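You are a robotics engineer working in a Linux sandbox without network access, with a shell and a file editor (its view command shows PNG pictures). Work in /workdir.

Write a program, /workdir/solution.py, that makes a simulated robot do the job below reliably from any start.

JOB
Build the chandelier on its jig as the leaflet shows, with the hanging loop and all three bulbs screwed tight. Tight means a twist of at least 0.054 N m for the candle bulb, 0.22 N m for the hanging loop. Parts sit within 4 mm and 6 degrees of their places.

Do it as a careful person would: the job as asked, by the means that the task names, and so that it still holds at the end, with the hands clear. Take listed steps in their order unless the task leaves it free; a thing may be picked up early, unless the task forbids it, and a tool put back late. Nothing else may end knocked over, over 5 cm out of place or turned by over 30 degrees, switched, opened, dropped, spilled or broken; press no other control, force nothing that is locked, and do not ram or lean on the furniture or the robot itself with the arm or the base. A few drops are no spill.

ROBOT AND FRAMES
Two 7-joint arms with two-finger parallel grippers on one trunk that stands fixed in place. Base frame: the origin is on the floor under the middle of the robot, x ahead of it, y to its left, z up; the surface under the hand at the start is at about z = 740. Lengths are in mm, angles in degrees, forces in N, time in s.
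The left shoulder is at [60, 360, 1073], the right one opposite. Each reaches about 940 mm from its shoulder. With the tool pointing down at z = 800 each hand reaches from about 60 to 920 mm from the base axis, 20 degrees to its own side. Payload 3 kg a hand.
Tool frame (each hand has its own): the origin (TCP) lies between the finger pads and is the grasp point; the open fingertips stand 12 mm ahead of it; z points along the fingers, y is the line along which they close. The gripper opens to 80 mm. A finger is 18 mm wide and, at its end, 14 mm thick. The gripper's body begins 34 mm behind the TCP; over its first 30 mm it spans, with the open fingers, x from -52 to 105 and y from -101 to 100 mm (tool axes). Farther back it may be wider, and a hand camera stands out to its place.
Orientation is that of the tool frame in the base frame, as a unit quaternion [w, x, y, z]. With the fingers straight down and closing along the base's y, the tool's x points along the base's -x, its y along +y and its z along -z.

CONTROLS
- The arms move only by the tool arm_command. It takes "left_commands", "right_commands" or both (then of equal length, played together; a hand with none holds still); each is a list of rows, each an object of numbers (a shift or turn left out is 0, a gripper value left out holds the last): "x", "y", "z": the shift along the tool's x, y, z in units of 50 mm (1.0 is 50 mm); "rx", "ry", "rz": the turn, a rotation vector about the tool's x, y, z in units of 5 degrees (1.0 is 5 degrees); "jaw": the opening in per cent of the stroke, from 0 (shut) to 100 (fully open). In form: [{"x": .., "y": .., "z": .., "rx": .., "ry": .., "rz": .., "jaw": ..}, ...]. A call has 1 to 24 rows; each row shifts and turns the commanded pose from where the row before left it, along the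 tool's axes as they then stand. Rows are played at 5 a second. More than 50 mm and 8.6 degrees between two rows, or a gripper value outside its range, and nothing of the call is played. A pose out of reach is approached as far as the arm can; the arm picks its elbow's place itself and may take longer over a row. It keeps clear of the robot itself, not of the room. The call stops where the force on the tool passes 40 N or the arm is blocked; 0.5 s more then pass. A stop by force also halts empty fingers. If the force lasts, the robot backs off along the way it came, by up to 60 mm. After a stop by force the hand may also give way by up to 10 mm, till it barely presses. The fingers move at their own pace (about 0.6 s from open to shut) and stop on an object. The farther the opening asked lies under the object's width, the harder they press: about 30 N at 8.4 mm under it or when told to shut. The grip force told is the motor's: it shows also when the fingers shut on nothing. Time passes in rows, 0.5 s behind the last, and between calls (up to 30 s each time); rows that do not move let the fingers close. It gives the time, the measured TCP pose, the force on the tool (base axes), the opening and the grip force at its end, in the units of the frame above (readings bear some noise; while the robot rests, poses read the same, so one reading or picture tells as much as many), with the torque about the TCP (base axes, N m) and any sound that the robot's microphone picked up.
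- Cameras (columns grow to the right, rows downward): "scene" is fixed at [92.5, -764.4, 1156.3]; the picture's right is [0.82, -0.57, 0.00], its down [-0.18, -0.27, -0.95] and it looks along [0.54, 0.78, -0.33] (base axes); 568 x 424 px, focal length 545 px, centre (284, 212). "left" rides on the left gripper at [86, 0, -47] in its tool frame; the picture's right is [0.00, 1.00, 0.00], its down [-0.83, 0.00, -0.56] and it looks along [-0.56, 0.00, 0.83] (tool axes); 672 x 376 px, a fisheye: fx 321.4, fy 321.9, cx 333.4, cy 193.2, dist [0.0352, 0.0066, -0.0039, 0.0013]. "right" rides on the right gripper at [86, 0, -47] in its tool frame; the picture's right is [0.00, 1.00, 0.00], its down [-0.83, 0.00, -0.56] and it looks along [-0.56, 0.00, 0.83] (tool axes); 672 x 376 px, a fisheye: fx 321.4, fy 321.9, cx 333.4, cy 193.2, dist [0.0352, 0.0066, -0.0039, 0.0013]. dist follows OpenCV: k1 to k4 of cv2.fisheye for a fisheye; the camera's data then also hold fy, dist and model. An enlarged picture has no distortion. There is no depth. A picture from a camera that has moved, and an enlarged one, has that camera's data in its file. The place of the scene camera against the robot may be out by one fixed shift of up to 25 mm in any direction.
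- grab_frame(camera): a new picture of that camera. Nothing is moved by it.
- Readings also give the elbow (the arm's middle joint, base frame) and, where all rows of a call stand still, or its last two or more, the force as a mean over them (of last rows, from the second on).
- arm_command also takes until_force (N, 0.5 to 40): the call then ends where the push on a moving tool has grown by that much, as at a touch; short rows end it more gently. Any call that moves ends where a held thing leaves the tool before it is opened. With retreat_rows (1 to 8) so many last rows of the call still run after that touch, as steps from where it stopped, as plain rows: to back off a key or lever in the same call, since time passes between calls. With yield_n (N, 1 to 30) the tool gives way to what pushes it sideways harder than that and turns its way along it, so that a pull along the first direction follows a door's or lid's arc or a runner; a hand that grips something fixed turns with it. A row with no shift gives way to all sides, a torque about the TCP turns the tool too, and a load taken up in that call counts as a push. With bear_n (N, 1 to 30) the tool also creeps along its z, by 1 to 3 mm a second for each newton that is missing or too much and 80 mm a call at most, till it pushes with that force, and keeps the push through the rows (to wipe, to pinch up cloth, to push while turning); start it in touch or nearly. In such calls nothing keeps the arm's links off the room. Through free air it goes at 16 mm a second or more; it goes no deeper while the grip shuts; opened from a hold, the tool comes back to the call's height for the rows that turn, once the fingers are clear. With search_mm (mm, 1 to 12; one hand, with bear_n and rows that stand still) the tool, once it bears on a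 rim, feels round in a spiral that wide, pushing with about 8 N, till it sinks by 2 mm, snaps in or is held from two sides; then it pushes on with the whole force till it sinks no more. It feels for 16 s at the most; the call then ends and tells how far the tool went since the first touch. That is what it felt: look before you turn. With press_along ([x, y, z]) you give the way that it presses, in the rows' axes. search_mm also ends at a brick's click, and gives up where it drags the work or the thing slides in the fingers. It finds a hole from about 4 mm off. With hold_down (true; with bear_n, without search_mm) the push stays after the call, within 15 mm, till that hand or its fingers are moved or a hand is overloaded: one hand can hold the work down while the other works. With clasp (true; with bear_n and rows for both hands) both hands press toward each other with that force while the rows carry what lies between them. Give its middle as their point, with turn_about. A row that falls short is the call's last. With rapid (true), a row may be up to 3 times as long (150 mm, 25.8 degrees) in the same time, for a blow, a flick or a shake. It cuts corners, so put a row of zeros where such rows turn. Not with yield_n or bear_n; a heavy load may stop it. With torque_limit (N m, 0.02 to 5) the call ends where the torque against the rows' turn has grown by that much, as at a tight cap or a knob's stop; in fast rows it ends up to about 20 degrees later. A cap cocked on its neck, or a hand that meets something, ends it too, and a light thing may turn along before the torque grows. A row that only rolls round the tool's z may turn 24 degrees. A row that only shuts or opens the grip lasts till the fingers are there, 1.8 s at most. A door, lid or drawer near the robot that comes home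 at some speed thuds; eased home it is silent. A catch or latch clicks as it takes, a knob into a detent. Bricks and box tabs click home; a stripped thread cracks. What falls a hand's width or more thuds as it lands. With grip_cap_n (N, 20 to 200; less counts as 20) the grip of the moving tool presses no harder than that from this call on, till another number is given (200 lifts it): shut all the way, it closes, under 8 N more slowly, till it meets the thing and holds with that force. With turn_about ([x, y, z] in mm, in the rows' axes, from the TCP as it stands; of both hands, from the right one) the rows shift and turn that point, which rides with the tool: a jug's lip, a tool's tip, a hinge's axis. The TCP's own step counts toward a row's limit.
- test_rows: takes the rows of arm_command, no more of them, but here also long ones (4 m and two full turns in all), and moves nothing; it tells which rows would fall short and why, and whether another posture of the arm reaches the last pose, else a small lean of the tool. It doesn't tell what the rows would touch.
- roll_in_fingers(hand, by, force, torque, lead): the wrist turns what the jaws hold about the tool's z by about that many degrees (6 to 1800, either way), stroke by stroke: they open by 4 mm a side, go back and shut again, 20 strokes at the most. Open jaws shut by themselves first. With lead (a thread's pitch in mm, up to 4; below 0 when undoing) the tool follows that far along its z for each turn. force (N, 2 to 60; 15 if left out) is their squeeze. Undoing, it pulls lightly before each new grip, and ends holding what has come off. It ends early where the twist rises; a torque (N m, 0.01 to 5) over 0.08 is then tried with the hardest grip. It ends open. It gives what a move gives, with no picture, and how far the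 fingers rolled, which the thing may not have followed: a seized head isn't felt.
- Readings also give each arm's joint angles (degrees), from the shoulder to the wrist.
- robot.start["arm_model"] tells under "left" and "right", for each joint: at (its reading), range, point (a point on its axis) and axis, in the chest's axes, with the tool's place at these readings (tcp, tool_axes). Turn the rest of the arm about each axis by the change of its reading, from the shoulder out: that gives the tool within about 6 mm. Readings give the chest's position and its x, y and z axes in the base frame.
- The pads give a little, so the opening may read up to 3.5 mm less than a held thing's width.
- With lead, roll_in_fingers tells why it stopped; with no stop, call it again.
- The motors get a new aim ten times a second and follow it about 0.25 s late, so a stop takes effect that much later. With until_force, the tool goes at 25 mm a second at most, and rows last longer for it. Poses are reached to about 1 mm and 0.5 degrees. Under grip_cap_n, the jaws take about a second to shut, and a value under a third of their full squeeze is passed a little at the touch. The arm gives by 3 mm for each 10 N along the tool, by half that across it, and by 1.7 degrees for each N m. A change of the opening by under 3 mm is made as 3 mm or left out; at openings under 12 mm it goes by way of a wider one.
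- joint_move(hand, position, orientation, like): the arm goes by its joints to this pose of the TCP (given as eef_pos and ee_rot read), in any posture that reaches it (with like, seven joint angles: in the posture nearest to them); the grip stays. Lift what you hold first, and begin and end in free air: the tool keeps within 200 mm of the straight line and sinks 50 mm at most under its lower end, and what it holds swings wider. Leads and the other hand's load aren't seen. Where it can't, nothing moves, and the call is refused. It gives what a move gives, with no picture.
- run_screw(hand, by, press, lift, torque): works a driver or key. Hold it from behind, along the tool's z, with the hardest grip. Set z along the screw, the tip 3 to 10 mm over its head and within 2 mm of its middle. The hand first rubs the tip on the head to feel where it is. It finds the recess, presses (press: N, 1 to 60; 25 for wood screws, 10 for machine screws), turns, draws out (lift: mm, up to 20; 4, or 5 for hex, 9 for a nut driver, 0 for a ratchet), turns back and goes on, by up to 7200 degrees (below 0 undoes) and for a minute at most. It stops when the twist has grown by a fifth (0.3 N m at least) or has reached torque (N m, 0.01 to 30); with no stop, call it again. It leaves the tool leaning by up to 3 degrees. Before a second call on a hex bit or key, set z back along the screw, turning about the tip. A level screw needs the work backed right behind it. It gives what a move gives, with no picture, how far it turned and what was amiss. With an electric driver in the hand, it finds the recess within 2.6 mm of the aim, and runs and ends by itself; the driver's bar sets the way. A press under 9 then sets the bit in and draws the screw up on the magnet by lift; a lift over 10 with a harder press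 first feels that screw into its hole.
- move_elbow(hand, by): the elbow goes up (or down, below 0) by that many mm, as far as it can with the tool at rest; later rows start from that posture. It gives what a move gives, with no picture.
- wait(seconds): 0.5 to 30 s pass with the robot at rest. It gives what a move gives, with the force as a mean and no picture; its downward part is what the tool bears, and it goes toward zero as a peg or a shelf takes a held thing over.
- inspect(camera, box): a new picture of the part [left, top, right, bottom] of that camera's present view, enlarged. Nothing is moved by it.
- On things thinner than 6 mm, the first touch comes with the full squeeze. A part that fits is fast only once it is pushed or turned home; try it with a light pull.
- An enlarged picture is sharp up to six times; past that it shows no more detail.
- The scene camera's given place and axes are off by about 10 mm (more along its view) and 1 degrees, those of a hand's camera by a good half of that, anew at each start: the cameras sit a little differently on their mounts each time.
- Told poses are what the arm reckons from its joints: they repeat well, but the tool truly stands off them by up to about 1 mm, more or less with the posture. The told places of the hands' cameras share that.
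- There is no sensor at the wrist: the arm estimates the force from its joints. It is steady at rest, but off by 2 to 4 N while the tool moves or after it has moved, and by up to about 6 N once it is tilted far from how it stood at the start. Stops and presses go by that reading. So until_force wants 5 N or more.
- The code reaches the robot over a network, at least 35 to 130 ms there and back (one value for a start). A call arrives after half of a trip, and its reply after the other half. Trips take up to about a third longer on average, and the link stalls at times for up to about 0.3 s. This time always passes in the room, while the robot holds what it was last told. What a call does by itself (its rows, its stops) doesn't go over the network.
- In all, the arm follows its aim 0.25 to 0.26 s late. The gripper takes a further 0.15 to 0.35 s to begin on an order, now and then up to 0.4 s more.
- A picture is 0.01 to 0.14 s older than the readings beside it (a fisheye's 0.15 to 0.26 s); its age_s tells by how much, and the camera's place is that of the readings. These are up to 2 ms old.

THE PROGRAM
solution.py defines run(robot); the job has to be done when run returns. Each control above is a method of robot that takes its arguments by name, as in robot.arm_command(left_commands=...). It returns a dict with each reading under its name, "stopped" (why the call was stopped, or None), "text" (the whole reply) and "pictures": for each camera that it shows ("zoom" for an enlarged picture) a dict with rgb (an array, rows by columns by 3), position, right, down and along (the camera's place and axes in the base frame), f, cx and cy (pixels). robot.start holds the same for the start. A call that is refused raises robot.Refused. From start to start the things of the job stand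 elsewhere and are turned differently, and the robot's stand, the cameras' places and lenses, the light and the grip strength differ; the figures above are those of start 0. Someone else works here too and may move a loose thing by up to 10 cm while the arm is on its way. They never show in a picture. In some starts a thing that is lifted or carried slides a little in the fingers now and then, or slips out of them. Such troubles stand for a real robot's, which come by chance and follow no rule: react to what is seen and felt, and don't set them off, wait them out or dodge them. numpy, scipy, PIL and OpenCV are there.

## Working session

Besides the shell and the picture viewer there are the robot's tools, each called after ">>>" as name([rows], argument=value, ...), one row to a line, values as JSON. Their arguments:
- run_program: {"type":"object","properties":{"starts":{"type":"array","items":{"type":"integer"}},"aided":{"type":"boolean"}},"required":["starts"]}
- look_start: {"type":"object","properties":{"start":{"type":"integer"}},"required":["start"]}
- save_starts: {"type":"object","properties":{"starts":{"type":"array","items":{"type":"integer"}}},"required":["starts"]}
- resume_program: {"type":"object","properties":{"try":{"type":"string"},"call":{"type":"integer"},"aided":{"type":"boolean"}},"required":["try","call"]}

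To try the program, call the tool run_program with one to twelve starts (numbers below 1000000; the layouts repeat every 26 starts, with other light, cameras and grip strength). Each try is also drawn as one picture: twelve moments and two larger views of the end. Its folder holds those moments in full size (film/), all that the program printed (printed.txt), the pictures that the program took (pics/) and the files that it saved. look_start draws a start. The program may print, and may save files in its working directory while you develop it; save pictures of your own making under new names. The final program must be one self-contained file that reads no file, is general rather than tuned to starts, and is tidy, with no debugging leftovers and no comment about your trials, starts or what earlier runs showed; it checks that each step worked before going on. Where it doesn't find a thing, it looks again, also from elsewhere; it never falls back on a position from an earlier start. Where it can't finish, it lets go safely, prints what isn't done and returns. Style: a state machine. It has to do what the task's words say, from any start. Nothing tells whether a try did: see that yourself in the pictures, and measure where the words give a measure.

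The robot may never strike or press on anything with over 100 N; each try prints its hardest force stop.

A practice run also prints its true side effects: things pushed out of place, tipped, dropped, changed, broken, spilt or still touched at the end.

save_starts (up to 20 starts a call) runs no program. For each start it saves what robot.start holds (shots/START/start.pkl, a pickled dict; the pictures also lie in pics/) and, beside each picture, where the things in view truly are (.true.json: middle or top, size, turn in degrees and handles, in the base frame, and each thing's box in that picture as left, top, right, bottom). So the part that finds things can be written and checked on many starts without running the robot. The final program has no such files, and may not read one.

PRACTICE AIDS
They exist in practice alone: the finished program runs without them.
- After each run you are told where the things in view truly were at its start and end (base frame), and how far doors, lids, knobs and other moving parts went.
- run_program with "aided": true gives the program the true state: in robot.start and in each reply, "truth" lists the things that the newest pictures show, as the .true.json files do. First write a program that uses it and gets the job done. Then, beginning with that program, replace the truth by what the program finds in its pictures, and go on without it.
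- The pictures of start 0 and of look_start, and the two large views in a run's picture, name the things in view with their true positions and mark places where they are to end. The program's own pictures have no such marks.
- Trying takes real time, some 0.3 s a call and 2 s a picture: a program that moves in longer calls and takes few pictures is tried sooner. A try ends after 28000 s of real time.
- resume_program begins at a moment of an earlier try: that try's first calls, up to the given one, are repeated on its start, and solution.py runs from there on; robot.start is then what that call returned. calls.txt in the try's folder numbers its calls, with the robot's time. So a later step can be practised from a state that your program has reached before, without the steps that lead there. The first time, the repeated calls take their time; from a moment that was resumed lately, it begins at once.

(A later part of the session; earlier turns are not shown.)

```bash
cd /workdir; cat src/i_handling.py src/j_screwing.py
```

```text
# ---------------------------------------------------------------------------------------------
# Handling parts
# ---------------------------------------------------------------------------------------------

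SEEN = 0.35
HOVER = 32.0
SIGHT_OFFSETS = {"arm": 0, "cover": 60, "cup": 35}


class PartLost(StepFailed):
    """A part is not where it was thought to be."""

    def __init__(self, part):
        super().__init__(f"the {part.kind} is not where it should be")
        self.part = part


def sight(shop, arm, thing, spread, search, points=None):
    """Measures a thing anew, in an enlarged picture of it or of some of its points."""
    points = thing.surface(8) if points is None else points
    view = arm.zoom(points, 6 + search)
    return fit_shape(thing.shape, [view], thing.pose, spread, Pose(points.mean(0)),
                     shop.around(thing), search)


def sight_loose(shop, arm, part):
    if is_upright(part.pose):
        spread = [4, 4, 0.7, 0, 0, 2 if part.kind in TURNED_PARTS else 0]
    else:
        spread = [4, 4, 1, 5, 5, 8]
    fit = sight(shop, arm, part, spread, 8)
    if fit.score < SEEN:
        raise PartLost(part)
    part.pose = fit.pose


def check_grip(shop, arm):
    """Measures how the part sits in the fingers; it may have slid."""
    part = arm.load
    if not arm.holds():
        raise StepFailed(f"the {part.kind} has slipped out")
    part.pose = arm.pose * arm.grip
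    view = arm.zoom(part.surface(8), 12)
    twist = 3 if part.kind in TURNED_PARTS or angle_between(part.pose.axis, arm.pose.axis) < 125 else 0
    firm, slid = (fit_shape(part.shape, [view], part.pose, spread, arm.pose, shop.around(part), search)
                  for spread, search in (([1.5, 0.7, 1, 1, 2, twist], 3), ([4, 0.7, 6, 2, 8, twist], 9)))
    fit = slid if slid.score > firm.score + 0.05 else firm
    if fit.score > 0.25:
        part.pose, arm.grip = fit.pose, arm.pose.inverse() * fit.pose


def home_in(arm, tool, way, distances):
    """Nears the tool pose in steps that each take out the error of the last."""
    for distance in distances:
        error = tool.shifted(way * distance) * arm.pose.inverse()
        if arm.feel(error * arm.aim, shift=12):
            raise StepFailed("the hand met something")


def close_on(arm, part, hold, tool, way):
    """Goes the last way to the tool pose, feeling for anything in between, and grips the part."""
    if arm.feel(arm.aim.shifted(tool.p - arm.pose.p), shift=5, until_force=8):
        if (arm.pose.p - tool.p) @ way > 2:
            raise StepFailed(f"the fingers met something on the way to the {part.kind}")
        arm.feel(arm.aim.shifted(way))
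    arm.jaw(0)
    if abs(arm.width + 1 - hold.width) > 4.5:
        arm.jaw(opening_for(hold))
        raise PartLost(part)
    arm.take(part)
    arm.grip.p[1] -= arm.grip(UP * hold.height)[1]


def fetch(shop, plan):
    arm, part, hold = plan.arm, plan.part, plan.hold
    arm.jaw(opening_for(hold))
    above = part.surface(8)[:, 2].max() + HOVER - plan.tool.p[2]
    shop.travel(arm, plan.tool.shifted(UP * above))
    before = part.pose
    sight_loose(shop, arm, part)
    centre = before(UP * hold.height)
    swing = turn_of(part.pose.R @ before.R.T)[2]
    tool = plan.tool.turned(rot_z(swing), centre).shifted((part.pose(UP * hold.height) - centre) * (1, 1, 0))
    if not np.isfinite(Scene(shop, shop.standing(part)).holding(arm, hold, [tool]).cost):
        raise StepFailed(f"there is no room for the hand at the {part.kind}")
    way = rising_way(tool)
    home_in(arm, tool, way, [above - 4, above - 10])
    close_on(arm, part, hold, tool, way)
    arm.move(arm.aim.shifted(UP * 35), shift=12)
    check_grip(shop, arm)


def let_go(shop, arm, part, width):
    """Opens the fingers and lifts them above the part and whatever it sits on."""
    arm.jaw(width)
    arm.load = arm.grip = None
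    top = max(thing.surface(8)[:, 2].max() for thing in shop.standing()
              if flat_distance(thing.pose.p, part.pose.p) < 6)
    clear = arm.aim.shifted(rising_way(arm.aim) * 20)
    clear = Pose((*clear.p[:2], max(top + HOVER, clear.p[2])), clear.R)
    arm.move(arm.aim.shifted(rising_way(arm.aim) * 20), clear, clear, shift=15)


def put_down(shop, arm, hold, spots):
    """Sets the held part down at the first of the spots that the hand can get to."""
    part, scene = arm.load, Scene(shop, shop.standing())
    choices = (scene.setting(arm, hold, arm.grip, spot.shifted(UP * 4)) for spot in spots)
    tool = next((choice.tool for choice in choices if np.isfinite(choice.cost)), None)
    if tool is None:
        raise StepFailed(f"there is no room to put the {part.kind} down")
    shop.travel(arm, tool.shifted(UP * 25))
    check_grip(shop, arm)
    arm.move(tool.shifted(UP * 10), shift=8)
    arm.feel(tool.shifted(-UP * 9), shift=2, until_force=5)
    held = arm.pose * arm.grip
    part.pose = resting(part.kind, nearest_rest(part.kind, held.R)).shifted(
        vec(*held(LOOKS[part.kind].probe)[:2], TABLE))
    let_go(shop, arm, part, opening_for(hold))
    sight_loose(shop, arm, part)


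def meeting_pose(shop, giver, taking):
    """Where the giver offers the part: both hands lean toward each other, low over the table."""
    taker, relief = shop.other(giver), Scene(shop, shop.standing()).relief
    down, apart = unit(UP + taking.axis), unit(taking.axis - UP)
    outward = heading(90 * giver.side)
    rotation = np.c_[-UP, outward, np.cross(-UP, outward)] @ np.array([down, apart, np.cross(down, apart)])
    places = [shop.hub.pose.p + place for place in product((-200, -150), (-150, -75, 0, 75, 150),
                                                          (110, 150, 190, 240, 300))]
    offers = [Pose(place, rot_y(pitch) @ rotation) for place, pitch in product(places, (0, -15))]
    costs = np.array([(offer.p[2] - TABLE) / 25 for offer in offers])
    for back in (0, 100):
        costs += relief.crowding(giver, [offer * Pose(-UP * back) for offer in offers], giver.surface())
        costs += relief.crowding(taker, [offer * taking * Pose(-UP * back) for offer in offers],
                                 taker.surface())
    if not np.isfinite(costs.min()):
        raise StepFailed("there is no room for the hands to meet")
    return offers[int(np.argmin(costs))]


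def hand_over(shop, giver, grip):
    """The other hand takes the held part by its top, in this grip."""
    taker, part = shop.other(giver), giver.load
    hold = TOP_HOLDS[part.kind]

    def taking():
        roll = 0 if part.kind in TURNED_PARTS else bearing(giver.grip.R[2])
        return giver.grip * Pose(R=rot_z(roll)) * grip.inverse()

    shop.park(taker)
    taker.jaw(opening_for(hold))
    shop.travel(giver, meeting_pose(shop, giver, taking()))
    check_grip(shop, giver)
    tool, back = giver.pose * taking(), part.pose.axis
    shop.fly(taker, tool.shifted(back * 100))
    taker.move(tool.shifted(back * 60), tool.shifted(back * 60), shift=20)
    view = taker.zoom(part.surface(8), 10)
    fit = fit_shape(part.shape, [view], part.pose, [2, 2, 2, 2, 2, 2], giver.pose,
                    [(fingers(giver.width), giver.pose)], 5)
    if fit.score < SEEN:
        raise StepFailed(f"the {taker.name} camera does not see the {part.kind}")
    part.pose, giver.grip = fit.pose, giver.pose.inverse() * fit.pose
    tool = giver.pose * taking()
    home_in(taker, tool, back, [48, 40])
    try:
        close_on(taker, part, hold, tool, back)
    except StepFailed as failure:
        taker.move(tool.shifted(back * 60), shift=15)
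        raise StepFailed(f"the {taker.name} hand did not get the {part.kind}") from failure
    giver.jaw(giver.width + 16)
    giver.load = giver.grip = None
    giver.move(giver.aim * Pose(-UP * 40), giver.aim * Pose(-UP * 100), shift=20)
    check_grip(shop, taker)


def holding_at(arm, goal):
    """The tool pose, nearest to the present one, that has the held part at the goal."""
    if arm.load.kind != "arm":
        now = arm.pose * arm.grip
        goal = Pose(goal.p, aligning(now.axis, goal.axis) @ now.R)
    return goal * arm.grip.inverse()


def sight_host(shop, arm, seat, tool):
    """Hovers over the seat, a wide part held off to one side, and measures what it goes on."""
    host, aside = seat.base, SIGHT_OFFSETS.get(seat.kind, 14)
    hover = tool.shifted(UP * (seat.depth + 22) - aside * heading(bearing(tool.R[:, 0])))
    lift = Scene(shop, shop.standing()).relief.lifts(arm, [hover], arm.surface(), 9)[0]
    shop.travel(arm, hover.shifted(UP * max(lift, 0)))
    check_grip(shop, arm)
    points = host.surface(5)
    if seat.kind != "shade":
        mouth = seat.goal((-ARM_SPAN, 0, 35) if seat.kind == "arm" else UP * seat.depth)
        points = points[np.linalg.norm(points - mouth, axis=1) < (70 if seat.kind == "arm" else 45)]
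    fit = sight(shop, arm, host, [2, 2, 0.4, 0.4, 0.4, 1 if seat.kind == "arm" else 0], 5, points)
    if fit.score > SEEN:
        host.pose = fit.pose
    arm.move(Pose((*holding_at(arm, seat.goal).p[:2], arm.aim.p[2]), arm.aim.R), shift=20)


def insert(shop, arm, seat):
    """Slides the held part on to its seat, as far as the hand can follow it."""
    choice = Scene(shop, shop.standing(), seat).seating(arm, arm.grip)
    if not np.isfinite(choice.cost):
        raise StepFailed(f"the {arm.name} hand cannot bring the {seat.kind} to its seat")
    arm.trying = choice.tool
    sight_host(shop, arm, seat, choice.tool)
    tool, way = holding_at(arm, seat.goal), seat.goal.axis

    def left():
        return (arm.pose.p - tool.p) @ way

    home_in(arm, tool, way, [seat.depth + gap for gap in (14, 8, 3)])
    lowest = choice.drop if choice.drop else -3
    for _ in range(3):
        end = arm.aim.shifted(-way * (left() - lowest))
        arm.feel(arm.aim.shifted(-way * min(10, left() - lowest)), end, shift=2.5, until_force=5)
        if left() > choice.drop + 2.5 and (left() > seat.depth - 5 or seat.kind == "arm"):
            arm.play([{}] * 2, bear_n=5, search_mm=3, press_along=list(-way @ arm.pose.R))
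            arm.aim = arm.pose
        if not arm.holds():
            raise StepFailed(f"the {seat.kind} has slipped out")
        if left() < choice.drop + 2.5:
            break
    if left() > max(choice.drop + 2.5, seat.depth - 25):
        raise StepFailed(f"the {seat.kind} does not go on")
    arm.load.pose = Pose(seat.goal.p, (arm.pose * arm.grip).R)


def check_seated(shop, arm, seat, part):
    """Makes sure that the part is down on its seat; a part that is stuck higher up is found."""
    goal = seat.goal.shifted(-seat.goal.axis * seat.thread)
    part.pose = Pose(goal.p, aligning(part.pose.axis, goal.axis) @ part.pose.R)
    spread = [2, 2, 2, 1, 1, 2 if part.kind in TURNED_PARTS else 0]
    fit = sight(shop, arm, part, spread, 5)
    if fit.score > SEEN and seat.bears(fit.pose):
        part.pose = fit.pose
        return
    heights = np.arange(0, seat.depth + seat.thread + 6, 6)
    view = arm.zoom(np.concatenate([part.surface(8), part.surface(8) + UP * heights[-1]]), 8)
    fit = max((fit_shape(part.shape, [view], part.pose.shifted(UP * height), spread, None,
                         shop.around(part), 4) for height in heights), key=lambda fit: fit.score)
    if fit.score < SEEN + 0.1:
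        raise PartLost(part)
    part.pose = fit.pose
    if not seat.bears(fit.pose):
        raise StepFailed(f"the {part.kind} is not down on its seat")
# ---------------------------------------------------------------------------------------------
# Screwing
# ---------------------------------------------------------------------------------------------

# A thread: the twist (N m) to read, degrees for each row, and where and how wide to grip the part.
# The twist lies above the one asked for by more than the error of its reading.
Thread = namedtuple("Thread", "twist swing hold opening")
THREADS = {"bulb": Thread(0.22, 8, Hold(42, 32), 48), "loop": Thread(0.38, 6, Hold(44, 6), 46)}
PITCH = 1.25


class Crank:
    """Turns a part on its thread, stroke by stroke, within the sweep that the hand has room for.

    The hand starts at the sweep's beginning, with the part in its fingers or between them.
    """

    def __init__(self, shop, arm, seat):
        self.arm, self.seat, self.part, self.thread = arm, seat, seat.part, THREADS[seat.kind]
        self.rotation, self.angle, self.turned = arm.aim.R, 0.0, 0.0
        tools = [arm.aim.turned(rot_z(azimuth), self.part.pose.p) for azimuth in AZIMUTHS]
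        costs = Scene(shop, shop.standing(), seat).around.crowding(arm, tools, hand_surface(50))
        self.sweep = 10.0 * free_turns(np.r_[0, costs[1:]])[0]
        if self.sweep < 20:
            raise StepFailed(f"there is no room to turn the {seat.kind}")

    def turn(self, angle, **options):
        """Turns the gripped part clockwise, following the thread; returns why it was stopped."""
        arm, start = self.arm, self.arm.aim
        steps = np.linspace(0, angle, math.ceil(angle / self.thread.swing - 0.01) + 1)[1:]
        poses = [start.turned(rot_z(-step), self.part.pose.p).shifted(-UP * PITCH * step / 360)
                 for step in steps]
        before = bearing(arm.pose.R[:, 0])
        stopped = arm.feel(*poses, swing=8.5, **options)
        angle -= wrap(angle - (before - bearing(arm.pose.R[:, 0])))
        self.angle, self.turned = self.angle + angle, self.turned + angle
        sunk = min(PITCH * self.turned / 360, self.seat.thread)
        self.part.pose = Pose((*self.part.pose.p[:2], self.seat.goal.p[2] - sunk),
                              rot_z(-angle) @ self.part.pose.R)
        if stopped and "torque" not in stopped:
            raise StepFailed(f"the {self.part.kind} could not be turned: {stopped}")
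        return stopped

    def twist(self):
        """The twist on the part; it reads true only after a clockwise turn."""
        return self.arm.read("moment")[2]

    def nip_up(self):
        """Turns on in small steps; tells whether the twist stays as high as it has to be."""
        readings = [self.twist()]
        while len(readings) < 8 or (len(readings) < 20 and max(readings[-3:]) > 0.15):
            self.turn(2)
            readings.append(self.twist())
            if sum(readings[-2:]) > 2 * self.thread.twist:
                return True
        return False

    def stroke(self, most):
        """One stroke; tells whether the part has come tight in it."""
        end, step = min(self.sweep, self.angle + most), 4
        while end - self.angle > 3:
            stopped = self.turn(min(end - self.angle, step), torque_limit=0.25)
            if (stopped or self.twist() > 0.2) and self.nip_up():
                return True
            step = 24 * self.thread.swing
        return False

    def centre(self):
        """Brings the chandelier's arm back to the middle of its play, by the gripped bulb."""
        arm, sideways = self.arm, self.seat.base.pose.R[:, 1]
        error = sideways * ((self.seat.home - arm.pose.p) @ sideways)
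        home_in(arm, arm.pose.shifted(error), UP, [0, 0])

    def regrip(self):
        """Opens, turns back and grips again: a bulb anywhere, the loop by its flat sides."""
        arm, hold = self.arm, self.thread.hold
        arm.jaw(self.thread.opening)
        arm.load = arm.grip = None
        start = 0.0
        if self.part.kind == "loop":
            start = (bearing(self.rotation[:, 1]) - bearing(self.part.pose.R[:, 0])) % 180
        centre = self.part.pose(UP * hold.height)
        angles = np.linspace(self.angle, start, math.ceil(abs(self.angle - start) / 8) + 2)
        arm.move(*(Pose(centre, rot_z(-angle) @ self.rotation) for angle in angles), swing=8.5)
        home_in(arm, arm.aim, UP, [0])
        self.angle = start
        arm.jaw(0)
        if abs(arm.width + 1 - hold.width) > 4.5:
            raise StepFailed(f"the fingers did not get the {self.part.kind}")


def reach_round(shop, seat):
    """Brings an open hand round a part that stands on its thread; returns that arm."""
    scene, thread = Scene(shop, shop.standing(), seat), THREADS[seat.kind]
    choice, arm = min(((scene.seating(arm, top_grip(seat.kind, 0, tilt)), arm)
                       for arm, tilt in product(shop.arms, (0, 10))), key=lambda pair: pair[0].cost)
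    if not np.isfinite(choice.cost):
        raise CannotFinish(f"no hand can turn the {seat.kind}")
    arm.trying = choice.tool
    arm.jaw(thread.opening)
    shop.travel(arm, choice.tool.shifted(UP * 55))
    fit = sight(shop, arm, seat.part, [1, 1, 4, 2, 2, 10 if seat.kind == "loop" else 0], 8)
    if fit.score < SEEN:
        raise PartLost(seat.part)
    seat.part.pose = fit.pose
    if arm.feel(Pose(fit.pose(UP * thread.hold.height), choice.tool.R), shift=5, until_force=8):
        raise StepFailed(f"the fingers met something on the way to the {seat.kind}")
    return arm


def screw_tight(shop, seat):
    """Screws the part down on its seat until it is tight; returns the arm that did it."""
    thread = THREADS[seat.kind]
    arm = next((arm for arm in shop.arms if arm.load), None) or reach_round(shop, seat)
    try:
        crank = Crank(shop, arm, seat)
        if arm.load:
            arm.feel(arm.aim.shifted(-UP))
            crank.stroke(120)
        while crank.turned < 360 * (1.5 * seat.thread / PITCH + 1):
            crank.regrip()
            if crank.stroke(360):
                if seat.kind == "bulb":
                    crank.centre()
                return arm
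        raise StepFailed(f"the {seat.kind} does not come tight")
    finally:
        let_go(shop, arm, seat.part, thread.opening)
```

```bash
cd /workdir; cat src/k_machine.py src/g_survey.py; cat tmp/dev.py tmp/full.py build.py
```

```text
# ---------------------------------------------------------------------------------------------
# The job
# ---------------------------------------------------------------------------------------------

class State(Enum):
    FIND_JIG = auto()
    CALIBRATE = auto()
    SURVEY = auto()
    PLAN = auto()
    FETCH = auto()
    HAND_OVER = auto()
    PUT_ASIDE = auto()
    INSERT = auto()
    SCREW = auto()
    RECOVER = auto()
    PUT_BACK = auto()
    SEARCH = auto()
    FINISH = auto()
    GIVE_UP = auto()
    END = auto()


class Builder:
    """The state machine. Each state is the method of its name, which returns the next state."""
    SURVEYS = ((0, 180), (60, 150), (-60, 210))
    MOST_FAILURES, MOST_TRIES = 12, 3

    def __init__(self, robot):
        self.robot = robot
        self.shop = Workshop(robot)
        self.planner = Planner(self.shop)
        self.views = []
        self.seat = self.move = self.origin = self.lost = self.failed = self.trouble = None
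        self.failures = self.tries = self.surveys = 0

    def run(self):
        state = State.FIND_JIG
        while state is not State.END:
            try:
                state = getattr(self, state.name.lower())()
            except (StepFailed, self.robot.Refused) as failure:
                self.failed, self.trouble = state, failure
                self.failures += 1
                state = State.RECOVER if self.failures < self.MOST_FAILURES else State.GIVE_UP
            except CannotFinish as reason:
                self.trouble, state = reason, State.GIVE_UP

    def holder(self):
        return next((arm for arm in self.shop.arms if arm.load), None)

    def find_jig(self):
        find_jig(self.shop)
        return State.CALIBRATE

    def calibrate(self):
        for arm in self.shop.arms[::-1]:
            if not arm.calibrated:
                self.views += calibrate(self.shop, arm)
                self.views += overview(self.shop, arm, *self.SURVEYS[0])
        return State.SURVEY

    def survey(self):
        """Finds all parts that are not known; each further round looks from other places."""
        shop = self.shop
        if not self.views:
            for arm in shop.arms:
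                self.views += overview(shop, arm, *self.SURVEYS[self.surveys])
        missing = take_stock(shop, self.views, bool(shop.seats or self.surveys))
        self.views, self.surveys = [], self.surveys + 1
        if missing and self.surveys < len(self.SURVEYS):
            return State.SURVEY
        if missing := [kind for kind in missing if kind not in FIXTURES]:
            raise CannotFinish("not found: " + ", ".join(missing))
        if not shop.seats:
            shop.lay_out()
        self.surveys = 0
        return State.PLAN

    def plan(self):
        self.seat, self.tries = self.shop.next_seat(), 0
        if self.seat is None:
            return State.FINISH
        if self.seat.part:
            return State.SCREW
        self.move = self.planner.next_plan(self.seat)
        return State.FETCH

    def fetch(self):
        move = self.move
        move.arm.trying, self.origin = move.tool, move.part.pose
        fetch(self.shop, move)
        move.arm.trying = None
        return self.onward()

    def onward(self):
        if self.move.spot:
            return State.PUT_ASIDE
        return State.INSERT if self.holder() is self.move.placer else State.HAND_OVER

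    def hand_over(self):
        hand_over(self.shop, self.move.arm, self.move.grip)
        return State.INSERT

    def put_aside(self):
        put_down(self.shop, self.move.arm, self.move.hold, [self.move.spot])
        return State.PLAN

    def insert(self):
        arm, part, seat = self.move.placer, self.move.part, self.seat
        insert(self.shop, arm, seat)
        if seat.thread:
            seat.part = part
            return State.SCREW
        let_go(self.shop, arm, part, opening_for(TOP_HOLDS[part.kind]))
        return self.confirm(arm, part)

    def screw(self):
        return self.confirm(screw_tight(self.shop, self.seat), self.seat.part)

    def confirm(self, arm, part):
        check_seated(self.shop, arm, self.seat, part)
        self.seat.part, self.seat.done = part, True
        arm.trying, self.failures = None, 0
        return State.PLAN

    def recover(self):
        """After a failed step: sees what the hands still hold, and where to go on from."""
        shop = self.shop
        shop.arms[0].settle()
        if isinstance(self.trouble, PartLost):
            self.lost = self.trouble.part
        for arm in shop.arms:
            arm.aim = arm.pose
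            if arm.load and not arm.holds():
                self.lost, arm.load.pose = arm.load, arm.pose * arm.grip
                arm.load = arm.grip = None
            if arm.trying and not self.lost:
                arm.failures.append(arm.trying)
            arm.trying = None
        if self.lost:
            return State.SEARCH
        if self.holder():
            self.tries += 1
            return self.onward() if self.tries < self.MOST_TRIES else State.PUT_BACK
        if self.failed in (State.FIND_JIG, State.CALIBRATE, State.SURVEY):
            return self.failed
        return State.PLAN

    def put_back(self):
        shop, arm = self.shop, self.holder()
        part, hold, origin = arm.load, self.move.hold, self.origin
        if arm is not self.move.arm:
            hold, origin = TOP_HOLDS[part.kind], Pose((*origin.p[:2], TABLE))
        put_down(shop, arm, hold, [origin] + [spot for _, spot in self.planner.spots(part, origin)])
        return State.PLAN

    def search(self):
        """Looks for a lost part: on its seat, then round where it was last, then everywhere."""
        shop, part, seat = self.shop, self.lost, self.seat
        place = vec(*part.pose(part.shape.middle)[:2], TABLE)
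        if part in shop.things:
            shop.things.remove(part)
        if seat.part is part:
            seat.part = None
        views = look_round(shop, place)
        self.lost = None
        if part.kind == seat.kind and (found := find_on_seat(shop, seat, views)):
            shop.things.append(found)
            if seat.thread or seat.bears(found.pose):
                seat.part, seat.done = found, not seat.thread
        check_neighbours(shop, views, place)
        missing = take_stock(shop, views, True, place)
        return State.SURVEY if set(missing) - set(FIXTURES) else State.PLAN

    def finish(self):
        for arm in self.shop.arms:
            self.shop.park(arm)
        print("The chandelier is built.")
        return State.END

    def give_up(self):
        steps = [self.put_back] if self.holder() else []
        for step in steps + [partial(self.shop.park, arm) for arm in self.shop.arms]:
            try:
                step()
            except (StepFailed, self.robot.Refused) as failure:
                print(f"While stopping: {failure}.")
        undone = [seat.kind for seat in self.shop.seats if not seat.done] or ["everything"]
        print(f"Stopped: {self.trouble}. Not done: {', '.join(undone)}.")
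        return State.END


def run(robot):
    Builder(robot).run()
# ---------------------------------------------------------------------------------------------
# Finding the parts and what else stands on the table
# ---------------------------------------------------------------------------------------------

# How a thing looks: how many there are, its material and a point that shows it, its ways of
# resting (as laid out, and after a fall), how finely it is searched for, and the least score.
Look = namedtuple("Look", "count material probe laid fallen step sure", defaults=(3, 0.47))


def turned_round(tipped, step, span=360):
    return [rot_z(yaw) @ tipped for yaw in range(-span // 2, span // 2, step)]


UPRIGHT, TIPPED = [np.eye(3)], turned_round(rot_y(90), 10, 180)
LOOKS = {
    "leaflet": Look(1, None, (0, 0, 0), turned_round(np.eye(3), 2, 64), [], 9, 0.55),
    "arm": Look(3, "black", (0, 0, 70), turned_round(np.eye(3), 20),
                turned_round(rot_x(90), 8) + turned_round(rot_x(-90), 8), 4, 0.35),
    "strip": Look(1, "wood", (0, 0, 15), turned_round(np.eye(3), 5, 180), [], 5),
    "cover": Look(1, "black", (0, 0, 16), UPRIGHT, []),
    "cup": Look(3, "brass", (19, 0, 2), UPRIGHT, []),
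    "collar": Look(1, "brass", (0, 0, 12), UPRIGHT, TIPPED),
    "column": Look(1, "black", (0, 0, 37), UPRIGHT, TIPPED),
    "loop": Look(1, "black", (0, 0, 16), turned_round(rot_y(107), 15), UPRIGHT),
    "bulb": Look(3, "white", (0, 0, 42), turned_round(rot_y(95), 15), []),
    "sleeve": Look(3, "cream", (0, 0, 25), UPRIGHT, TIPPED),
    "shade": Look(3, "cream", (0, 0, 55), UPRIGHT, TIPPED, 3, 0.42),
}
TURNED_PARTS = ("arm", "loop")
RACK_REST = 8.0


def is_upright(pose):
    return pose.axis[2] > 0.9


def nearest_rest(kind, rotation):
    """The way of resting that a part which is put down like this comes to."""
    yaws = (bearing(rotation[:, 0]), bearing(rotation[:, 2]))
    rests = [rot_z(yaws[0])] if rotation[2, 2] > 0.9 else []
    rests += [rot_z(yaws[1] - bearing(rest[:, 2])) @ rest
              for rest in LOOKS[kind].laid + LOOKS[kind].fallen if rest[2, 2] < 0.9]
    return max(rests, key=lambda rest: (rest * rotation).sum(), default=rot_z(yaws[0]))


def resting(kind, rotation):
    """The thing's pose when it rests on z = 0 in this way, with its probe over the origin."""
    probe = rotation @ LOOKS[kind].probe
    if rotation[2, 2] > 0.9:
        height = RACK_REST if kind == "arm" else 0.0
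    else:
        height = -(SHAPES[kind].surface(2.5) @ rotation.T)[:, 2].min()
    return Pose((-probe[0], -probe[1], height), rotation)


def likely_places(kind, rest, places, views):
    """The places where most of the views show the thing's material."""
    if LOOKS[kind].material is None:
        return places[places[:, 0] > places[:, 0].mean()]
    probes = places + rest(LOOKS[kind].probe)
    votes = np.zeros(len(places))
    for view in views:
        uv = view.project(probes)
        shown = view.shows(uv) & (np.linalg.norm(probes - view.pose.p, axis=1) < 620)
        votes += shown * (view.shows_material(LOOKS[kind].material, uv) - 0.45)
    return places[votes > 0.6]


def refit(shop, thing, views, slack):
    """Fits a thing that rests on the table to the views, from a guess up to `slack` mm off."""
    middle = thing.pose(thing.shape.middle)
    if not is_upright(thing.pose):
        spread = [slack, slack, 1.5, 5, 5, 8]
    else:
        spread = [slack, slack, 0.7, 0, 0, 0 if LOOKS[thing.kind].laid is UPRIGHT else 6]
    return fit_shape(thing.shape, nearest_views(views, middle, 6), thing.pose, spread, Pose(middle),
                     shop.around(thing), slack)


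def find(shop, kind, count, views, places, fallen=False):
    """Up to `count` things of a kind at these places of the table; the clearest come first."""
    look, found = LOOKS[kind], []
    places = places[shop.is_bare(places)]
    for rotations in (look.laid, look.fallen if fallen else []):
        rests = [resting(kind, rotation) for rotation in rotations]
        likely = likely_places(kind, rests[0], places, views) if rests else []
        if len(likely):
            scores = scan(SHAPES[kind], rests, likely, views, look.step)
            for _ in range(count + 2):
                rest, place = np.unravel_index(scores.argmax(), scores.shape)
                if scores[rest, place] > 0.12:
                    guess = Thing(kind, rests[rest].shifted(likely[place]))
                    found.append(refit(shop, guess, views, look.step))
                    scores[:, np.linalg.norm(likely - likely[place], axis=1) < 25] = 0
    things = []
    for fit in sorted(found, key=lambda fit: -fit.score):
        apart = all(flat_distance(fit.pose(look.probe), thing.pose(look.probe)) > 30
                    for thing in things)
        if fit.score > look.sure and apart:
            things.append(Thing(kind, fit.pose))
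    return things[:count]


def add_rack(shop):
    """The rack stands under the three arms."""
    arms = [arm.pose for arm in shop.of_kind("arm")]
    if len(arms) == 3 and not shop.of_kind("rack"):
        middle = np.mean([pose.p for pose in arms], 0)
        facing = bearing(sum(pose.R[:, 0] for pose in arms))
        shop.things.append(Thing("rack", Pose((*middle[:2], TABLE), rot_z(facing))))


def table_places(shop, step):
    x, y, _ = shop.hub.pose.p
    return grid((x - 280, x + 400), (y - 660, y + 620), step)


def overview(shop, arm, shift=0.0, azimuth=180.0):
    """Pictures of this arm's half of the table."""
    frames = []
    for ahead, aside in ((150, 0), (150, 220), (150, 440), (-130, 440), (-130, 220)):
        point = shop.hub.pose.p + vec(ahead + shift, arm.side * (aside - abs(shift)), 0)
        if visit(shop, arm, point, 330, azimuth, 22):
            frames.append(arm.frame())
    return frames


def look_round(shop, place):
    """Pictures of a place of the table from several sides, by the nearer arm if it can."""
    frames = []
    for arm in sorted(shop.arms, key=lambda arm: flat_distance(arm.shoulder, place)):
        for azimuth in (180, 110, 250, 50, 310):
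            if len(frames) < 4 and visit(shop, arm, place, 230, azimuth, 15):
                frames.append(arm.frame())
    return frames


def check_neighbours(shop, views, place):
    """Measures the loose parts near a place anew, and forgets those that are no longer there."""
    for part in shop.loose():
        if flat_distance(part.pose.p, place) < 150:
            fit = refit(shop, part, views, 4)
            if fit.score > LOOKS[part.kind].sure:
                part.pose = fit.pose
            elif fit.score:
                shop.things.remove(part)


def find_on_seat(shop, seat, views):
    """A part that has dropped on to its seat, or part of the way, if the views show one."""
    likeness = Thing(seat.kind, seat.goal)
    near = nearest_views(views, likeness.pose(likeness.shape.middle), 4)
    fit = max((fit_shape(likeness.shape, near, seat.goal.shifted(UP * height), [1, 1, 3, 2, 2, 2],
                         None, shop.around(likeness)) for height in np.arange(-seat.thread, seat.depth + 3, 4)),
              key=lambda fit: fit.score)
    return Thing(seat.kind, fit.pose) if fit.score > 0.5 else None


def take_stock(shop, views, fallen, near=None):
    """Adds what the views show of the things not yet known; returns the kinds still missing."""
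    for kind, look in LOOKS.items():
        missing = look.count - len(shop.of_kind(kind))
        if missing and (near is None or kind not in FIXTURES):
            places = table_places(shop, look.step)
            if near is not None:
                places = places[np.linalg.norm(places - near, axis=1) < 220]
            shop.things += find(shop, kind, missing, views, places, fallen)
            add_rack(shop)
            shop.arms[0].settle()
    return [kind for kind, look in LOOKS.items() if len(shop.of_kind(kind)) < look.count]

# ---- development harness ----
import pickle, os, time, traceback, sys
np.set_printoptions(suppress=True, precision=1, linewidth=200)
LOG = open('dev.txt', 'w') if __name__ != 'offline' else sys.stdout
def log(*a):
    print(*a, file=LOG); LOG.flush()
COUNT = [0]
TRUTH = {}
class Spy:
    def __init__(s, robot):
        s.r = robot; s.start = robot.start; s.Refused = robot.Refused; s.calls = open('calls_dev.txt', 'w')
    def __getattr__(s, name):
        def f(**k):
            t = time.time()
            try:
                r = getattr(s.r, name)(**k)
            except s.r.Refused as e:
                print('REFUSED', name, e, file=s.calls); s.calls.flush(); raise
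            COUNT[0] += 1
            h = k.get('hand') or k.get('camera') or ('left' if 'left_commands' in k else 'right')
            o = {a: (len(b) if a.endswith('commands') else b) for a, b in k.items()}
            if h + '_eef_pos' in r and name not in ('inspect', 'grab_frame', 'test_rows'):
                print(COUNT[0], '%.1f' % r['time'], name, o, 'p', np.array(r[h + '_eef_pos']), 'F', np.array(r[h + '_force']), 'M', r[h + '_moment'], 'w', r[h + '_grip_width'], r[h + '_finger_force'], r['stopped'],
                      '|', ' '.join(l for l in r['text'].split('\n') if not l.startswith(('left_', 'right_', 'time', 'chest'))) [:400], '%.1fs' % (time.time() - t), file=s.calls)
            else:
                print(COUNT[0], name, o, r['text'][:200].replace('\n', ' ') if name == 'test_rows' else '', '%.1fs' % (time.time() - t), file=s.calls)
            s.calls.flush()
            if r.get('truth') is not None: TRUTH['now'] = r['truth']
            return r
        return f
_view = Arm.view
def _keep(self, data):
    v = _view(self, data)
    z = dict(data, hand=self.name, tool=(v.tool.p, v.tool.R), width=self.width, bias=self.bias, mount=(self.mount.p, self.mount.R), truth=TRUTH.get('now'), n=COUNT[0])
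    z['jpg'] = cv2.imencode('.png', z.pop('rgb')[:, :, ::-1])[1]
    os.makedirs('v', exist_ok=True) if False else None
    pickle.dump(z, open('v%04d.pkl' % COUNT[0], 'wb'))
    v.n = COUNT[0]
    return v
Arm.view = _keep
_fit = fit_shape
FITS = []
def fit_shape(shape, views, guess, spread, frame=None, others=(), search=0.0):
    f = _fit(shape, views, guess, spread, frame, others, search)
    name = next((k for k, s in SHAPES.items() if s is shape), '?')
    ns = [getattr(v, 'n', 0) for v in views]
    log('   fit', name, ns, 'at', f.pose.p, 'd', f.pose.p - guess.p, 'r', turn_of(f.pose.R @ guess.R.T), 'score %.2f' % f.score)
    FITS.append((name, ns, (guess.p, guess.R), (f.pose.p, f.pose.R), f.score))
    pickle.dump(FITS, open('fits.pkl', 'wb'))
    return f
def _state(self):
    s=self.shop
    return dict(things=[(t.kind,t.pose.p,t.pose.R) for t in s.things],seats=[(s.things.index(x.part) if x.part in s.things else None,x.done) for x in s.seats],
      arms=[((a.mount.p,a.mount.R),a.bias,a.parked,a.lane) for a in s.arms],area=s.area.points if s.area else None,call=COUNT[0]+BASE[0],start={k:v for k,v in START.items()})
BASE=[0]; START={}
def _wrap(name):
    f=getattr(Builder,name)
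    def g(self):
        rd=self.shop.arms[0].readings
        if name=='plan':
            pickle.dump(_state(self),open('st%04d.pkl'%(COUNT[0]+BASE[0]),'wb'))
        log('##',name,'call',COUNT[0]+BASE[0],'t',rd['time'],self.seat.kind if self.seat else '',('TROUBLE: %s'%self.trouble)[:260] if name in('recover','give_up') else '')
        if name=='recover': print('R',COUNT[0]+BASE[0],self.failed.name,self.seat.kind if self.seat else '',str(self.trouble)[:60])
        r=f(self)
        if name=='plan' and r is State.FETCH:
            p=self.move; log('   PLAN',p.part.kind,p.part.pose.p,p.arm.name,'az %.0f tilt %.0f'%(bearing(p.tool.R[:,0]),angle_between(p.tool.axis,-UP)),p.hold,p.placer.name,p.spot.p if p.spot else 'seat','%.1f'%p.cost)
        if name=='calibrate':
            for a in self.shop.arms: log('CAL',a.name,a.mount.p,turn_of(a.mount.R).round(2).tolist(),a.bias,self.shop.hub.pose.p)
        if name=='survey' and not os.path.exists('stock.pkl'): pickle.dump([(t.kind,t.pose.p,t.pose.R) for t in self.shop.things],open('stock.pkl','wb'))
        if name in('insert','screw','fetch','hand_over','put_aside'): tr(self.move.part.kind if self.move else self.seat.kind)
        return r
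    setattr(Builder,name,g)
for _s in State:
    if _s is not State.END: _wrap(_s.name.lower())
def tr(name):
    t=TRUTH.get('now') or []
    t=t['things'] if isinstance(t,dict) else t
    if t: log('   truth',[(x['centre'],x['yaw'],x['tilt']) for x in t if name in x['name']])
def run(robot):
    spy=Spy(robot); st=None
    if 'arm_model' not in robot.start or 'left' not in robot.start.get('pictures',{}) or robot.start['time']>0:
        st=pickle.load(open(open('/workdir/tmp/resume.txt').read().strip(),'rb'))
        spy.start=dict(robot.start,**st['start']); BASE[0]=COUNT[0]=st['call']; BASE[0]=0
    START.update(arm_model=spy.start['arm_model'],pictures={h:dict(spy.start['pictures'][h],rgb=np.zeros((376,672,0),np.uint8)) for h in HANDS})
    b=Builder(spy); s=b.shop
    try:
        if st:
            s.things=[Thing(k,Pose(p,R)) for k,p,R in st['things']]; s.hub=s.of_kind('hub')[0]; s.lay_out(); s.area=Delaunay(st['area'])
            for x,(i,d) in zip(s.seats,st['seats']): x.part,x.done=(None if i is None else s.things[i]),d
            for a,(m,bias,parked,lane) in zip(s.arms,st['arms']): a.mount,a.bias,a.parked,a.lane,a.calibrated=Pose(*m),bias,parked,lane,True; a.aim=a.pose
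            b.find_jig=lambda:State.PLAN
        b.run()
        log('## END',s.arms[0].readings['time'],time.process_time())
    except Exception: log(traceback.format_exc()); print('EXC')
import sys,glob
parts=[open(f).read().rstrip('\n')+'\n' for f in sorted(glob.glob('/workdir/src/*.py'))]
parts+=[open('/workdir/tmp/'+f).read() for f in sys.argv[1:]]
src='\n\n'.join(parts)
compile(src,'solution.py','exec')
open('/workdir/solution.py','w').write(src)
print(len(src.split('\n')),'lines')
```

```bash
cd /workdir; cat src/b_shapes.py src/g_calibration.py
```

```text
# ---------------------------------------------------------------------------------------------
# Shapes
# ---------------------------------------------------------------------------------------------

def dotted(a, b, spacing):
    count = max(1, round(np.linalg.norm(b - a) / spacing))
    points = a + np.outer((np.arange(count) + 0.5) / count, b - a)
    return points, np.tile(unit(b - a), (count, 1))


def rim(polygon, spacing):
    """Points all round a polygon, its corners among them."""
    return np.concatenate([np.linspace(a, b, math.ceil(np.linalg.norm(b - a) / spacing), False)
                           for a, b in zip(polygon, np.roll(polygon, -1, 0))])


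def circle(count):
    around = np.linspace(0, 2 * np.pi, count, False)
    return np.c_[np.cos(around), np.sin(around), 0 * around]


class Lathe:
    """A solid of revolution about z; its (radius, z) profile runs counter-clockwise."""
    CELL = 0.2

    def __init__(self, profile, creases=(), pose=None):
        self.profile = np.array(profile, float)
        self.creases = creases
        self.pose = pose or Pose()
        self.low = self.profile[:, 1].min() - 1
        cells = (self.profile - [0, self.low]) / self.CELL
        mask = np.zeros(cells.max(0).astype(int)[::-1] + 8, np.uint8)
        cv2.fillPoly(mask, [np.round(cells).astype(np.int32)], 1)
        self.mask = cv2.erode(mask, np.ones((5, 5), np.uint8)) > 0
        step = np.roll(self.profile, -1, 0) - self.profile
        self.normals = unit(np.c_[step[:, 1], -step[:, 0]])

    def contains(self, points):
        row = ((points[..., 2] - self.low) / self.CELL + 0.5).astype(int)
        col = (np.hypot(points[..., 0], points[..., 1]) / self.CELL + 0.5).astype(int)
        rows, cols = self.mask.shape
        return self.mask[np.clip(row, 0, rows - 1), np.clip(col, 0, cols - 1)]

    def surface(self, spacing):
        return np.concatenate([r * circle(math.ceil(2 * np.pi * r / spacing) + 1) + UP * z
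                               for r, z in rim(self.profile, spacing)])

    def outline(self, eye, spacing):
        """Points and tangents of the limbs and creases that face `eye`."""
        found = []
        reach, toward = math.hypot(eye[0], eye[1]), math.atan2(eye[1], eye[0])
        for i, (r, z) in enumerate(self.profile):
            r_next, z_next = self.profile[(i + 1) % len(self.profile)]
            nr, nz = self.normals[i]
            if abs(nr) * reach > 1e-6 and r + r_next > 0:
                cosine = (nr * r - nz * (eye[2] - z)) / (nr * reach)
                for side in (-1, 1) if abs(cosine) < 1 else ():
                    out = heading(math.degrees(toward + side * math.acos(cosine)))
                    found.append(dotted(out * r + UP * z, out * r_next + UP * z_next, spacing))
            if r > 0:
                out = circle(max(8, int(2 * np.pi * r / spacing)))
                before, after = (n[0] * (out @ eye - r) + n[1] * (eye[2] - z) > 0
                                 for n in (self.normals[i - 1], self.normals[i]))
                out = out[before | after if i in self.creases else before ^ after]
                found.append((out * r + UP * z, np.cross(UP, out)))
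        return found


class Prism:
    """A convex, counter-clockwise polygon drawn out along z."""

    def __init__(self, polygon, low, high, pose=None):
        self.polygon = np.array(polygon, float)
        self.low, self.high = low, high
        self.pose = pose or Pose()
        step = np.roll(self.polygon, -1, 0) - self.polygon
        self.normals = unit(np.c_[step[:, 1], -step[:, 0]])
        self.offsets = (self.normals * self.polygon).sum(1)

    def contains(self, points):
        within = (points[..., :2] @ self.normals.T < self.offsets - 0.4).all(-1)
        return within & (points[..., 2] > self.low + 0.4) & (points[..., 2] < self.high - 0.4)

    def surface(self, spacing):
        edge = rim(self.polygon, spacing)
        lines = [np.arange(low, high, spacing) for low, high in zip(edge.min(0), edge.max(0))]
        face = np.stack(np.meshgrid(*lines), -1).reshape(-1, 2)
        face = face[(face @ self.normals.T < self.offsets - 1).all(1)]
        levels = np.linspace(self.low, self.high, math.ceil((self.high - self.low) / spacing) + 1)
        layers = [(edge, z) for z in levels] + [(face, self.low), (face, self.high)]
        return np.concatenate([np.c_[flat, np.full(len(flat), z)] for flat, z in layers])

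    def outline(self, eye, spacing):
        found = []
        facing = self.normals @ eye[:2] > self.offsets
        for i, a in enumerate(self.polygon):
            b = self.polygon[(i + 1) % len(self.polygon)]
            if facing[i] != facing[i - 1]:
                found.append(dotted(vec(*a, self.low), vec(*a, self.high), spacing))
            for z, seen in ((self.low, eye[2] < self.low), (self.high, eye[2] > self.high)):
                if seen != facing[i]:
                    found.append(dotted(vec(*a, z), vec(*b, z), spacing))
        return found


class Shape:
    """Solids joined into one part. `bare` solids only hide things and give no edges."""

    def __init__(self, *solids, bare=(), clear=False):
        self.solids, self.bare, self.clear = solids, bare, clear
        self.surfaces = {}
        points = self.surface(8)
        self.middle = (points.min(0) + points.max(0)) / 2
        self.radius = np.linalg.norm(points - self.middle, axis=1).max()

    def surface(self, spacing):
        if spacing not in self.surfaces:
            self.surfaces[spacing] = np.concatenate([solid.pose(solid.surface(spacing))
                                                     for solid in (*self.solids, *self.bare)])
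        return self.surfaces[spacing]

    def hides(self, points):
        hidden = np.zeros(points.shape[:-1], bool)
        for solid in (*self.solids, *self.bare):
            hidden |= solid.contains(solid.pose.inverse()(points))
        return hidden

    def outline(self, eye, spacing):
        points, tangents = [], []
        for solid in self.solids:
            for p, t in solid.outline(solid.pose.inverse()(eye), spacing):
                points.append(solid.pose(p))
                tangents.append(t @ solid.pose.R.T)
        return np.concatenate(points), np.concatenate(tangents)


def tube(inner, outer, height, creases=(3,)):
    return Lathe([(inner, 0), (outer, 0), (outer, height), (inner, height)], creases)


def rod(a, b, radius):
    a, b = np.array(a, float), np.array(b, float)
    length = np.linalg.norm(b - a)
    return Lathe([(0, 0), (radius, 0), (radius, length), (0, length)],
                 pose=Pose(a, aligning(UP, b - a)))


def block(x, y, z):
    return Prism([(x[0], y[0]), (x[1], y[0]), (x[1], y[1]), (x[0], y[1])], *z)


def torus(radius, thickness, pose):
    return Lathe(thickness * circle(12)[:, :2] + [radius, 0], pose=pose)


def fingers(width):
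    """The two fingers in the tool's frame."""
    edge = width / 2
    sideways = Pose(R=[[0, 0, 1], [1, 0, 0], [0, 1, 0]])
    sections = ([(0, -9), (14, -9), (14, 10), (0, 10)],
                [(18, -27), (26, -27), (14, -9), (8, -9)],
                [(12, -45), (26, -45), (26, -27), (12, -27)])
    solids = []
    for section in sections:
        solids.append(Prism([(edge + y, z) for y, z in section], -10.5, 10.5, sideways))
        solids.append(Prism([(-edge - y, z) for y, z in section[::-1]], -10.5, 10.5, sideways))
    return Shape(*solids)


GRIPPER = Shape(
    Prism([(-34, -21), (-34, 21), (-50, 30), (-112, 33), (-112, -33), (-50, -30)], -103, 103,
          Pose(R=[[0, 1, 0], [0, 0, 1], [1, 0, 0]])),
    block((-53, -30), (-19, 19), (-83, -41)),
    block((71, 109), (-15, 15), (-86, -43)),
    block((28, 80), (-13, 13), (-102, -68)),
    rod((0, 0, -250), (0, 0, -110), 47))

# The jig's frame lies on the table under the stem; a part's frame lies in its foot.
HUB_TOP, POCKET_RADIUS, STEM_TOP = 58.0, 24.0, 213.0
ARM_SPAN, POST_TOP, POST_SEAT = 100.0, 110.0, 55.0

PLATE, NEST = block((-64, 64), (-74, 74), (0, 12)), rod((0, 0, 0), (0, 0, 40), 50)
HEXAGON = Prism([46.19 * heading(30 + 60 * i)[:2] for i in range(6)], 28, HUB_TOP)
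STEM = Lathe([(0, HUB_TOP), (5, HUB_TOP), (5, STEM_TOP - 17), (4.8, STEM_TOP - 16),
              (4.8, STEM_TOP - 0.8), (4, STEM_TOP), (0, STEM_TOP)])
POST = Lathe([(0, 42), (4, 42), (13, 50), (13, POST_SEAT), (8.9, POST_SEAT), (8.9, 95.7),
              (8.9, 108), (7.9, POST_TOP), (6.7, POST_TOP), (6.7, 98), (0, 98)], (5, 8))
PEG = block((-ARM_SPAN - 7, -ARM_SPAN + 7), (-7, 7), (15, 48))
ARM_BENDS = ([(0, 44), (0, 20)], [(-16, 5), (-38, 5)], [(-51, 14), (-65, 34)], [(-76, 41), (-93, 41)])

SHAPES = {
    "jig": Shape(PLATE, HEXAGON, STEM, bare=(NEST,)),
    "hub": Shape(HEXAGON, STEM, bare=(PLATE, NEST)),
    "rack": Shape(block((-117, -83), (-97, 97), (0, 38)), block((-38, -18), (-97, 97), (0, 8))),
    "strip": Shape(block((-20, 20), (-95, 95), (0, 15))),
    "leaflet": Shape(Prism([(0, -210), (2, -210), (2, 210), (0, 210)], 4, 305, Pose(R=rot_y(29.5)))),
    "arm": Shape(POST, PEG, *(rod((a[0], 0, a[1]), (b[0], 0, b[1]), 4.2) for a, b in ARM_BENDS)),
    "cover": Shape(Lathe([(5.5, 0), (41, 0), (41, 1.7), (35, 8.4), (24, 13.9), (12, 16.4), (12, 30),
                          (5.5, 30)], (6, 7))),
    "column": Shape(tube(5.5, 11, 75)),
    "collar": Shape(Lathe([(6.5, 0), (10, 0), (15, 3), (18, 8), (18, 16), (15, 21), (10, 24),
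                           (6.5, 24)], (7,))),
    "loop": Shape(Lathe([(6.6, 0), (13, 0), (13, 14.2), (11, 18.2), (0, 18.2), (0, 13), (5.3, 13),
                         (5.3, 1.3)], (0, 1, 7)), torus(14, 3, Pose((0, 0, 33.4), rot_y(90)))),
    "cup": Shape(Lathe([(9.4, 0), (29, 0), (30, 1), (30, 13.8), (29.8, 13.8), (27.8, 3.4),
                        (9.4, 3.4)], (3, 6))),
    "sleeve": Shape(Lathe([(9.3, 0), (12.5, 0), (12.5, 51), (10.3, 51), (9.3, 50)], (2, 4))),
    "bulb": Shape(Lathe([(0, 0), (3, 0), (5.3, 2), (5.3, 14), (6.6, 14), (9.3, 20), (14, 29),
                         (16, 36.5), (16, 47), (13.3, 56), (7.5, 62), (2, 64), (0, 64)], (1,))),
    "shade": Shape(Lathe([(0, 0), (27, 0), (27, 110), (0, 110)]), clear=True),
}


# ---------------------------------------------------------------------------------------------
# Finding the jig and calibrating the cameras on it
# ---------------------------------------------------------------------------------------------

HUB_MARKS = np.array([(*corner, HUB_TOP) for corner in HEXAGON.polygon] + [(0, 0, STEM_TOP)])
CALIBRATION_STANCES = ((50, 15), (0, -8), (0, 22), (-50, 5), (-90, 30), (-140, 15), (-180, 34))
ROUGH_SPREAD = (12, 12, 12, 2, 2, 2)
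LOOKOUTS = ((380, -30), (260, -30), (380, -280), (380, 60))


def grid(xs, ys, step):
    lines = np.arange(*xs, step), np.arange(*ys, step), [TABLE]
    return np.stack(np.meshgrid(*lines), -1).reshape(-1, 3)


def stance_over(arm, point, height, azimuth, tilt):
    """A tool pose, `height` over the table, that looks at the point; it leans as far as it must."""
    about = np.cross(UP, heading(bearing(arm.shoulder - point)))
    for lean in (0, 8, 16, 24, 32):
        rotation = turn(lean * about) @ tool_rotation(azimuth, tilt)
        camera = Pose(R=rotation) * CAMERA
        distance = (point[2] - TABLE - height - camera.p[2]) / camera.axis[2]
        stance = Pose(point - distance * camera.axis - camera.p, rotation)
        if camera.axis[2] < -0.6 and arm.strain([stance])[0] < 2.5:
            return stance
    return None


def visit(shop, arm, point, height, azimuth, tilt):
    """Points the camera at the point, if the arm can; tells whether it does."""
    stance = stance_over(arm, point, height, azimuth, tilt)
    if stance is None:
        return False
    try:
        shop.travel(arm, stance.shifted(UP * shop.headroom(arm, stance)))
    except StepFailed:
        return False
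    arm.settle()
    return True


def best_match(shape, rests, places, views, step, spread):
    scores = scan(shape, rests, places, views, step)
    rest, place = np.unravel_index(scores.argmax(), scores.shape)
    guess = rests[rest].shifted(places[place])
    return fit_shape(shape, views, guess, spread, search=step)


def find_jig(shop):
    arm = shop.arms[1]
    rests = [Pose(R=rot_z(yaw)) for yaw in range(-88, 90, 8)]
    places = grid((330, 850), (-330, 330), 6)
    for lookout in (None, *LOOKOUTS):
        if lookout:
            shop.travel(arm, Pose((*lookout, TABLE + 350), tool_rotation(180)))
        fit = best_match(SHAPES["jig"], rests, places, [arm.frame()], 6, [6, 6, 6, 1, 1, 5])
        if fit.score > 0.6:
            shop.hub = Thing("hub", fit.pose)
            shop.things = [shop.hub]
            return
    raise CannotFinish("the jig was not found")


def pad_marks(frames, width):
    """The outer front corners of the dark finger pads: their places, and where they are seen."""
    view = frames[0]
    picture = np.max([frame.rgb.mean(2, np.float32) for frame in frames], 0)
    corners = np.array([(9.2, side * (width / 2 + 9.5), 10.2) for side in (-1, 1)])
    ahead, outward = np.mgrid[-17:17:0.1, -17:17:0.1]
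    seen = []
    for corner in corners:
        offsets = np.stack([0 * ahead, np.sign(corner[1]) * outward, ahead], -1)
        uv = view.project(view.tool(corner + offsets))
        front, flank = np.gradient(ndimage.gaussian_filter(sample(picture, uv), 3.5))
        response = (np.maximum(ndimage.uniform_filter1d(flank, 90, 0, origin=44), 0) ** 0.5
                    * np.maximum(ndimage.uniform_filter1d(front, 60, 1, origin=29), 0))
        response[np.hypot(ahead, outward) > 8] = 0
        seen.append(uv[np.unravel_index(response.argmax(), response.shape)])
    return view, view.tool(corners), np.array(seen)


def rough_mount(views, hub):
    """The camera's shift along its view that lets the jig's outline fit best."""
    def score(mount):
        for view in views:
            view.pose = view.told * mount
        return sum(fit_shape(SHAPES["jig"], [view], hub, ROUGH_SPREAD, search=30).score
                   for view in views)

    return max((Pose(UP * depth) for depth in (0, -11, 11, -22, 22)), key=score)


def adjust(views, mount, hub, shape, spread, search=0.0, pads=None):
    """The camera's mount and the hub's pose that agree best with all the views."""
    marks = []
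    for view in views:
        view.pose = view.told * mount
        fit = fit_shape(shape, [view], hub, spread, search=search)
        if fit.score > 0.45:
            marks.append((view, view.project(fit.pose(HUB_MARKS))))
    if len(marks) < 4:
        raise StepFailed("too few good views of the jig")

    def gaps(change):
        moved = hub * small_pose(change[6:])
        found = [turn_of(moved.R)[:2]]
        pairs = [(view, moved(HUB_MARKS), seen) for view, seen in marks]
        for view, points, seen in pairs + ([pads] if pads else []):
            view.pose = view.told * mount * small_pose(change[:6])
            found.append((view.project(points) - seen).ravel() * 300 / view.f)
        return np.concatenate(found)

    change = least_squares(gaps, np.zeros(12), loss="soft_l1").x
    return mount * small_pose(change[:6]), hub * small_pose(change[6:])


def facing_pockets(hub, views):
    """The hub's pose, turned so that its x points along a pocket."""
    def brightness(pose):
        pockets = pose([POCKET_RADIUS * heading(a) + HUB_TOP * UP for a in (0, 120, 240)])
        return sum(float(sample(view.rgb, view.project(pockets)).sum()) for view in views)

    return min((hub * Pose(R=rot_z(yaw)) for yaw in (0, 60)), key=brightness)


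def calibrate(shop, arm):
    """Finds how the camera sits on the hand, and how far the arm's readings are off."""
    hub, views, frames = shop.hub.pose, [], []
    for azimuth, tilt in CALIBRATION_STANCES:
        if visit(shop, arm, hub((0, 0, 110)), 320, 180 + arm.side * azimuth, tilt):
            views.append(arm.zoom(hub(HUB_MARKS), 45))
            frames.append(arm.frame())
    mount, hub = adjust(views, rough_mount(views[:3], hub), hub, SHAPES["jig"], ROUGH_SPREAD, 30)
    for _ in range(2):
        frames[0].pose = frames[0].told * mount
        mount, hub = adjust(views, mount, hub, SHAPES["hub"], [2, 2, 2, 0.5, 0.5, 0.5],
                            pads=pad_marks(frames, arm.width))
    hub = facing_pockets(hub, views)
    if not shop.other(arm).calibrated:
        shop.hub.pose = Pose((*hub.p[:2], TABLE), rot_z(bearing(hub.R[:, 0])))
    error = hub.p - shop.hub.pose.p
    arm.mount, arm.bias, arm.calibrated = mount, arm.bias + error, True
    arm.aim = arm.pose
    for frame in frames:
        frame.pose, frame.tool = (frame.told * mount).shifted(-error), frame.tool.shifted(-error)
    return frames
```

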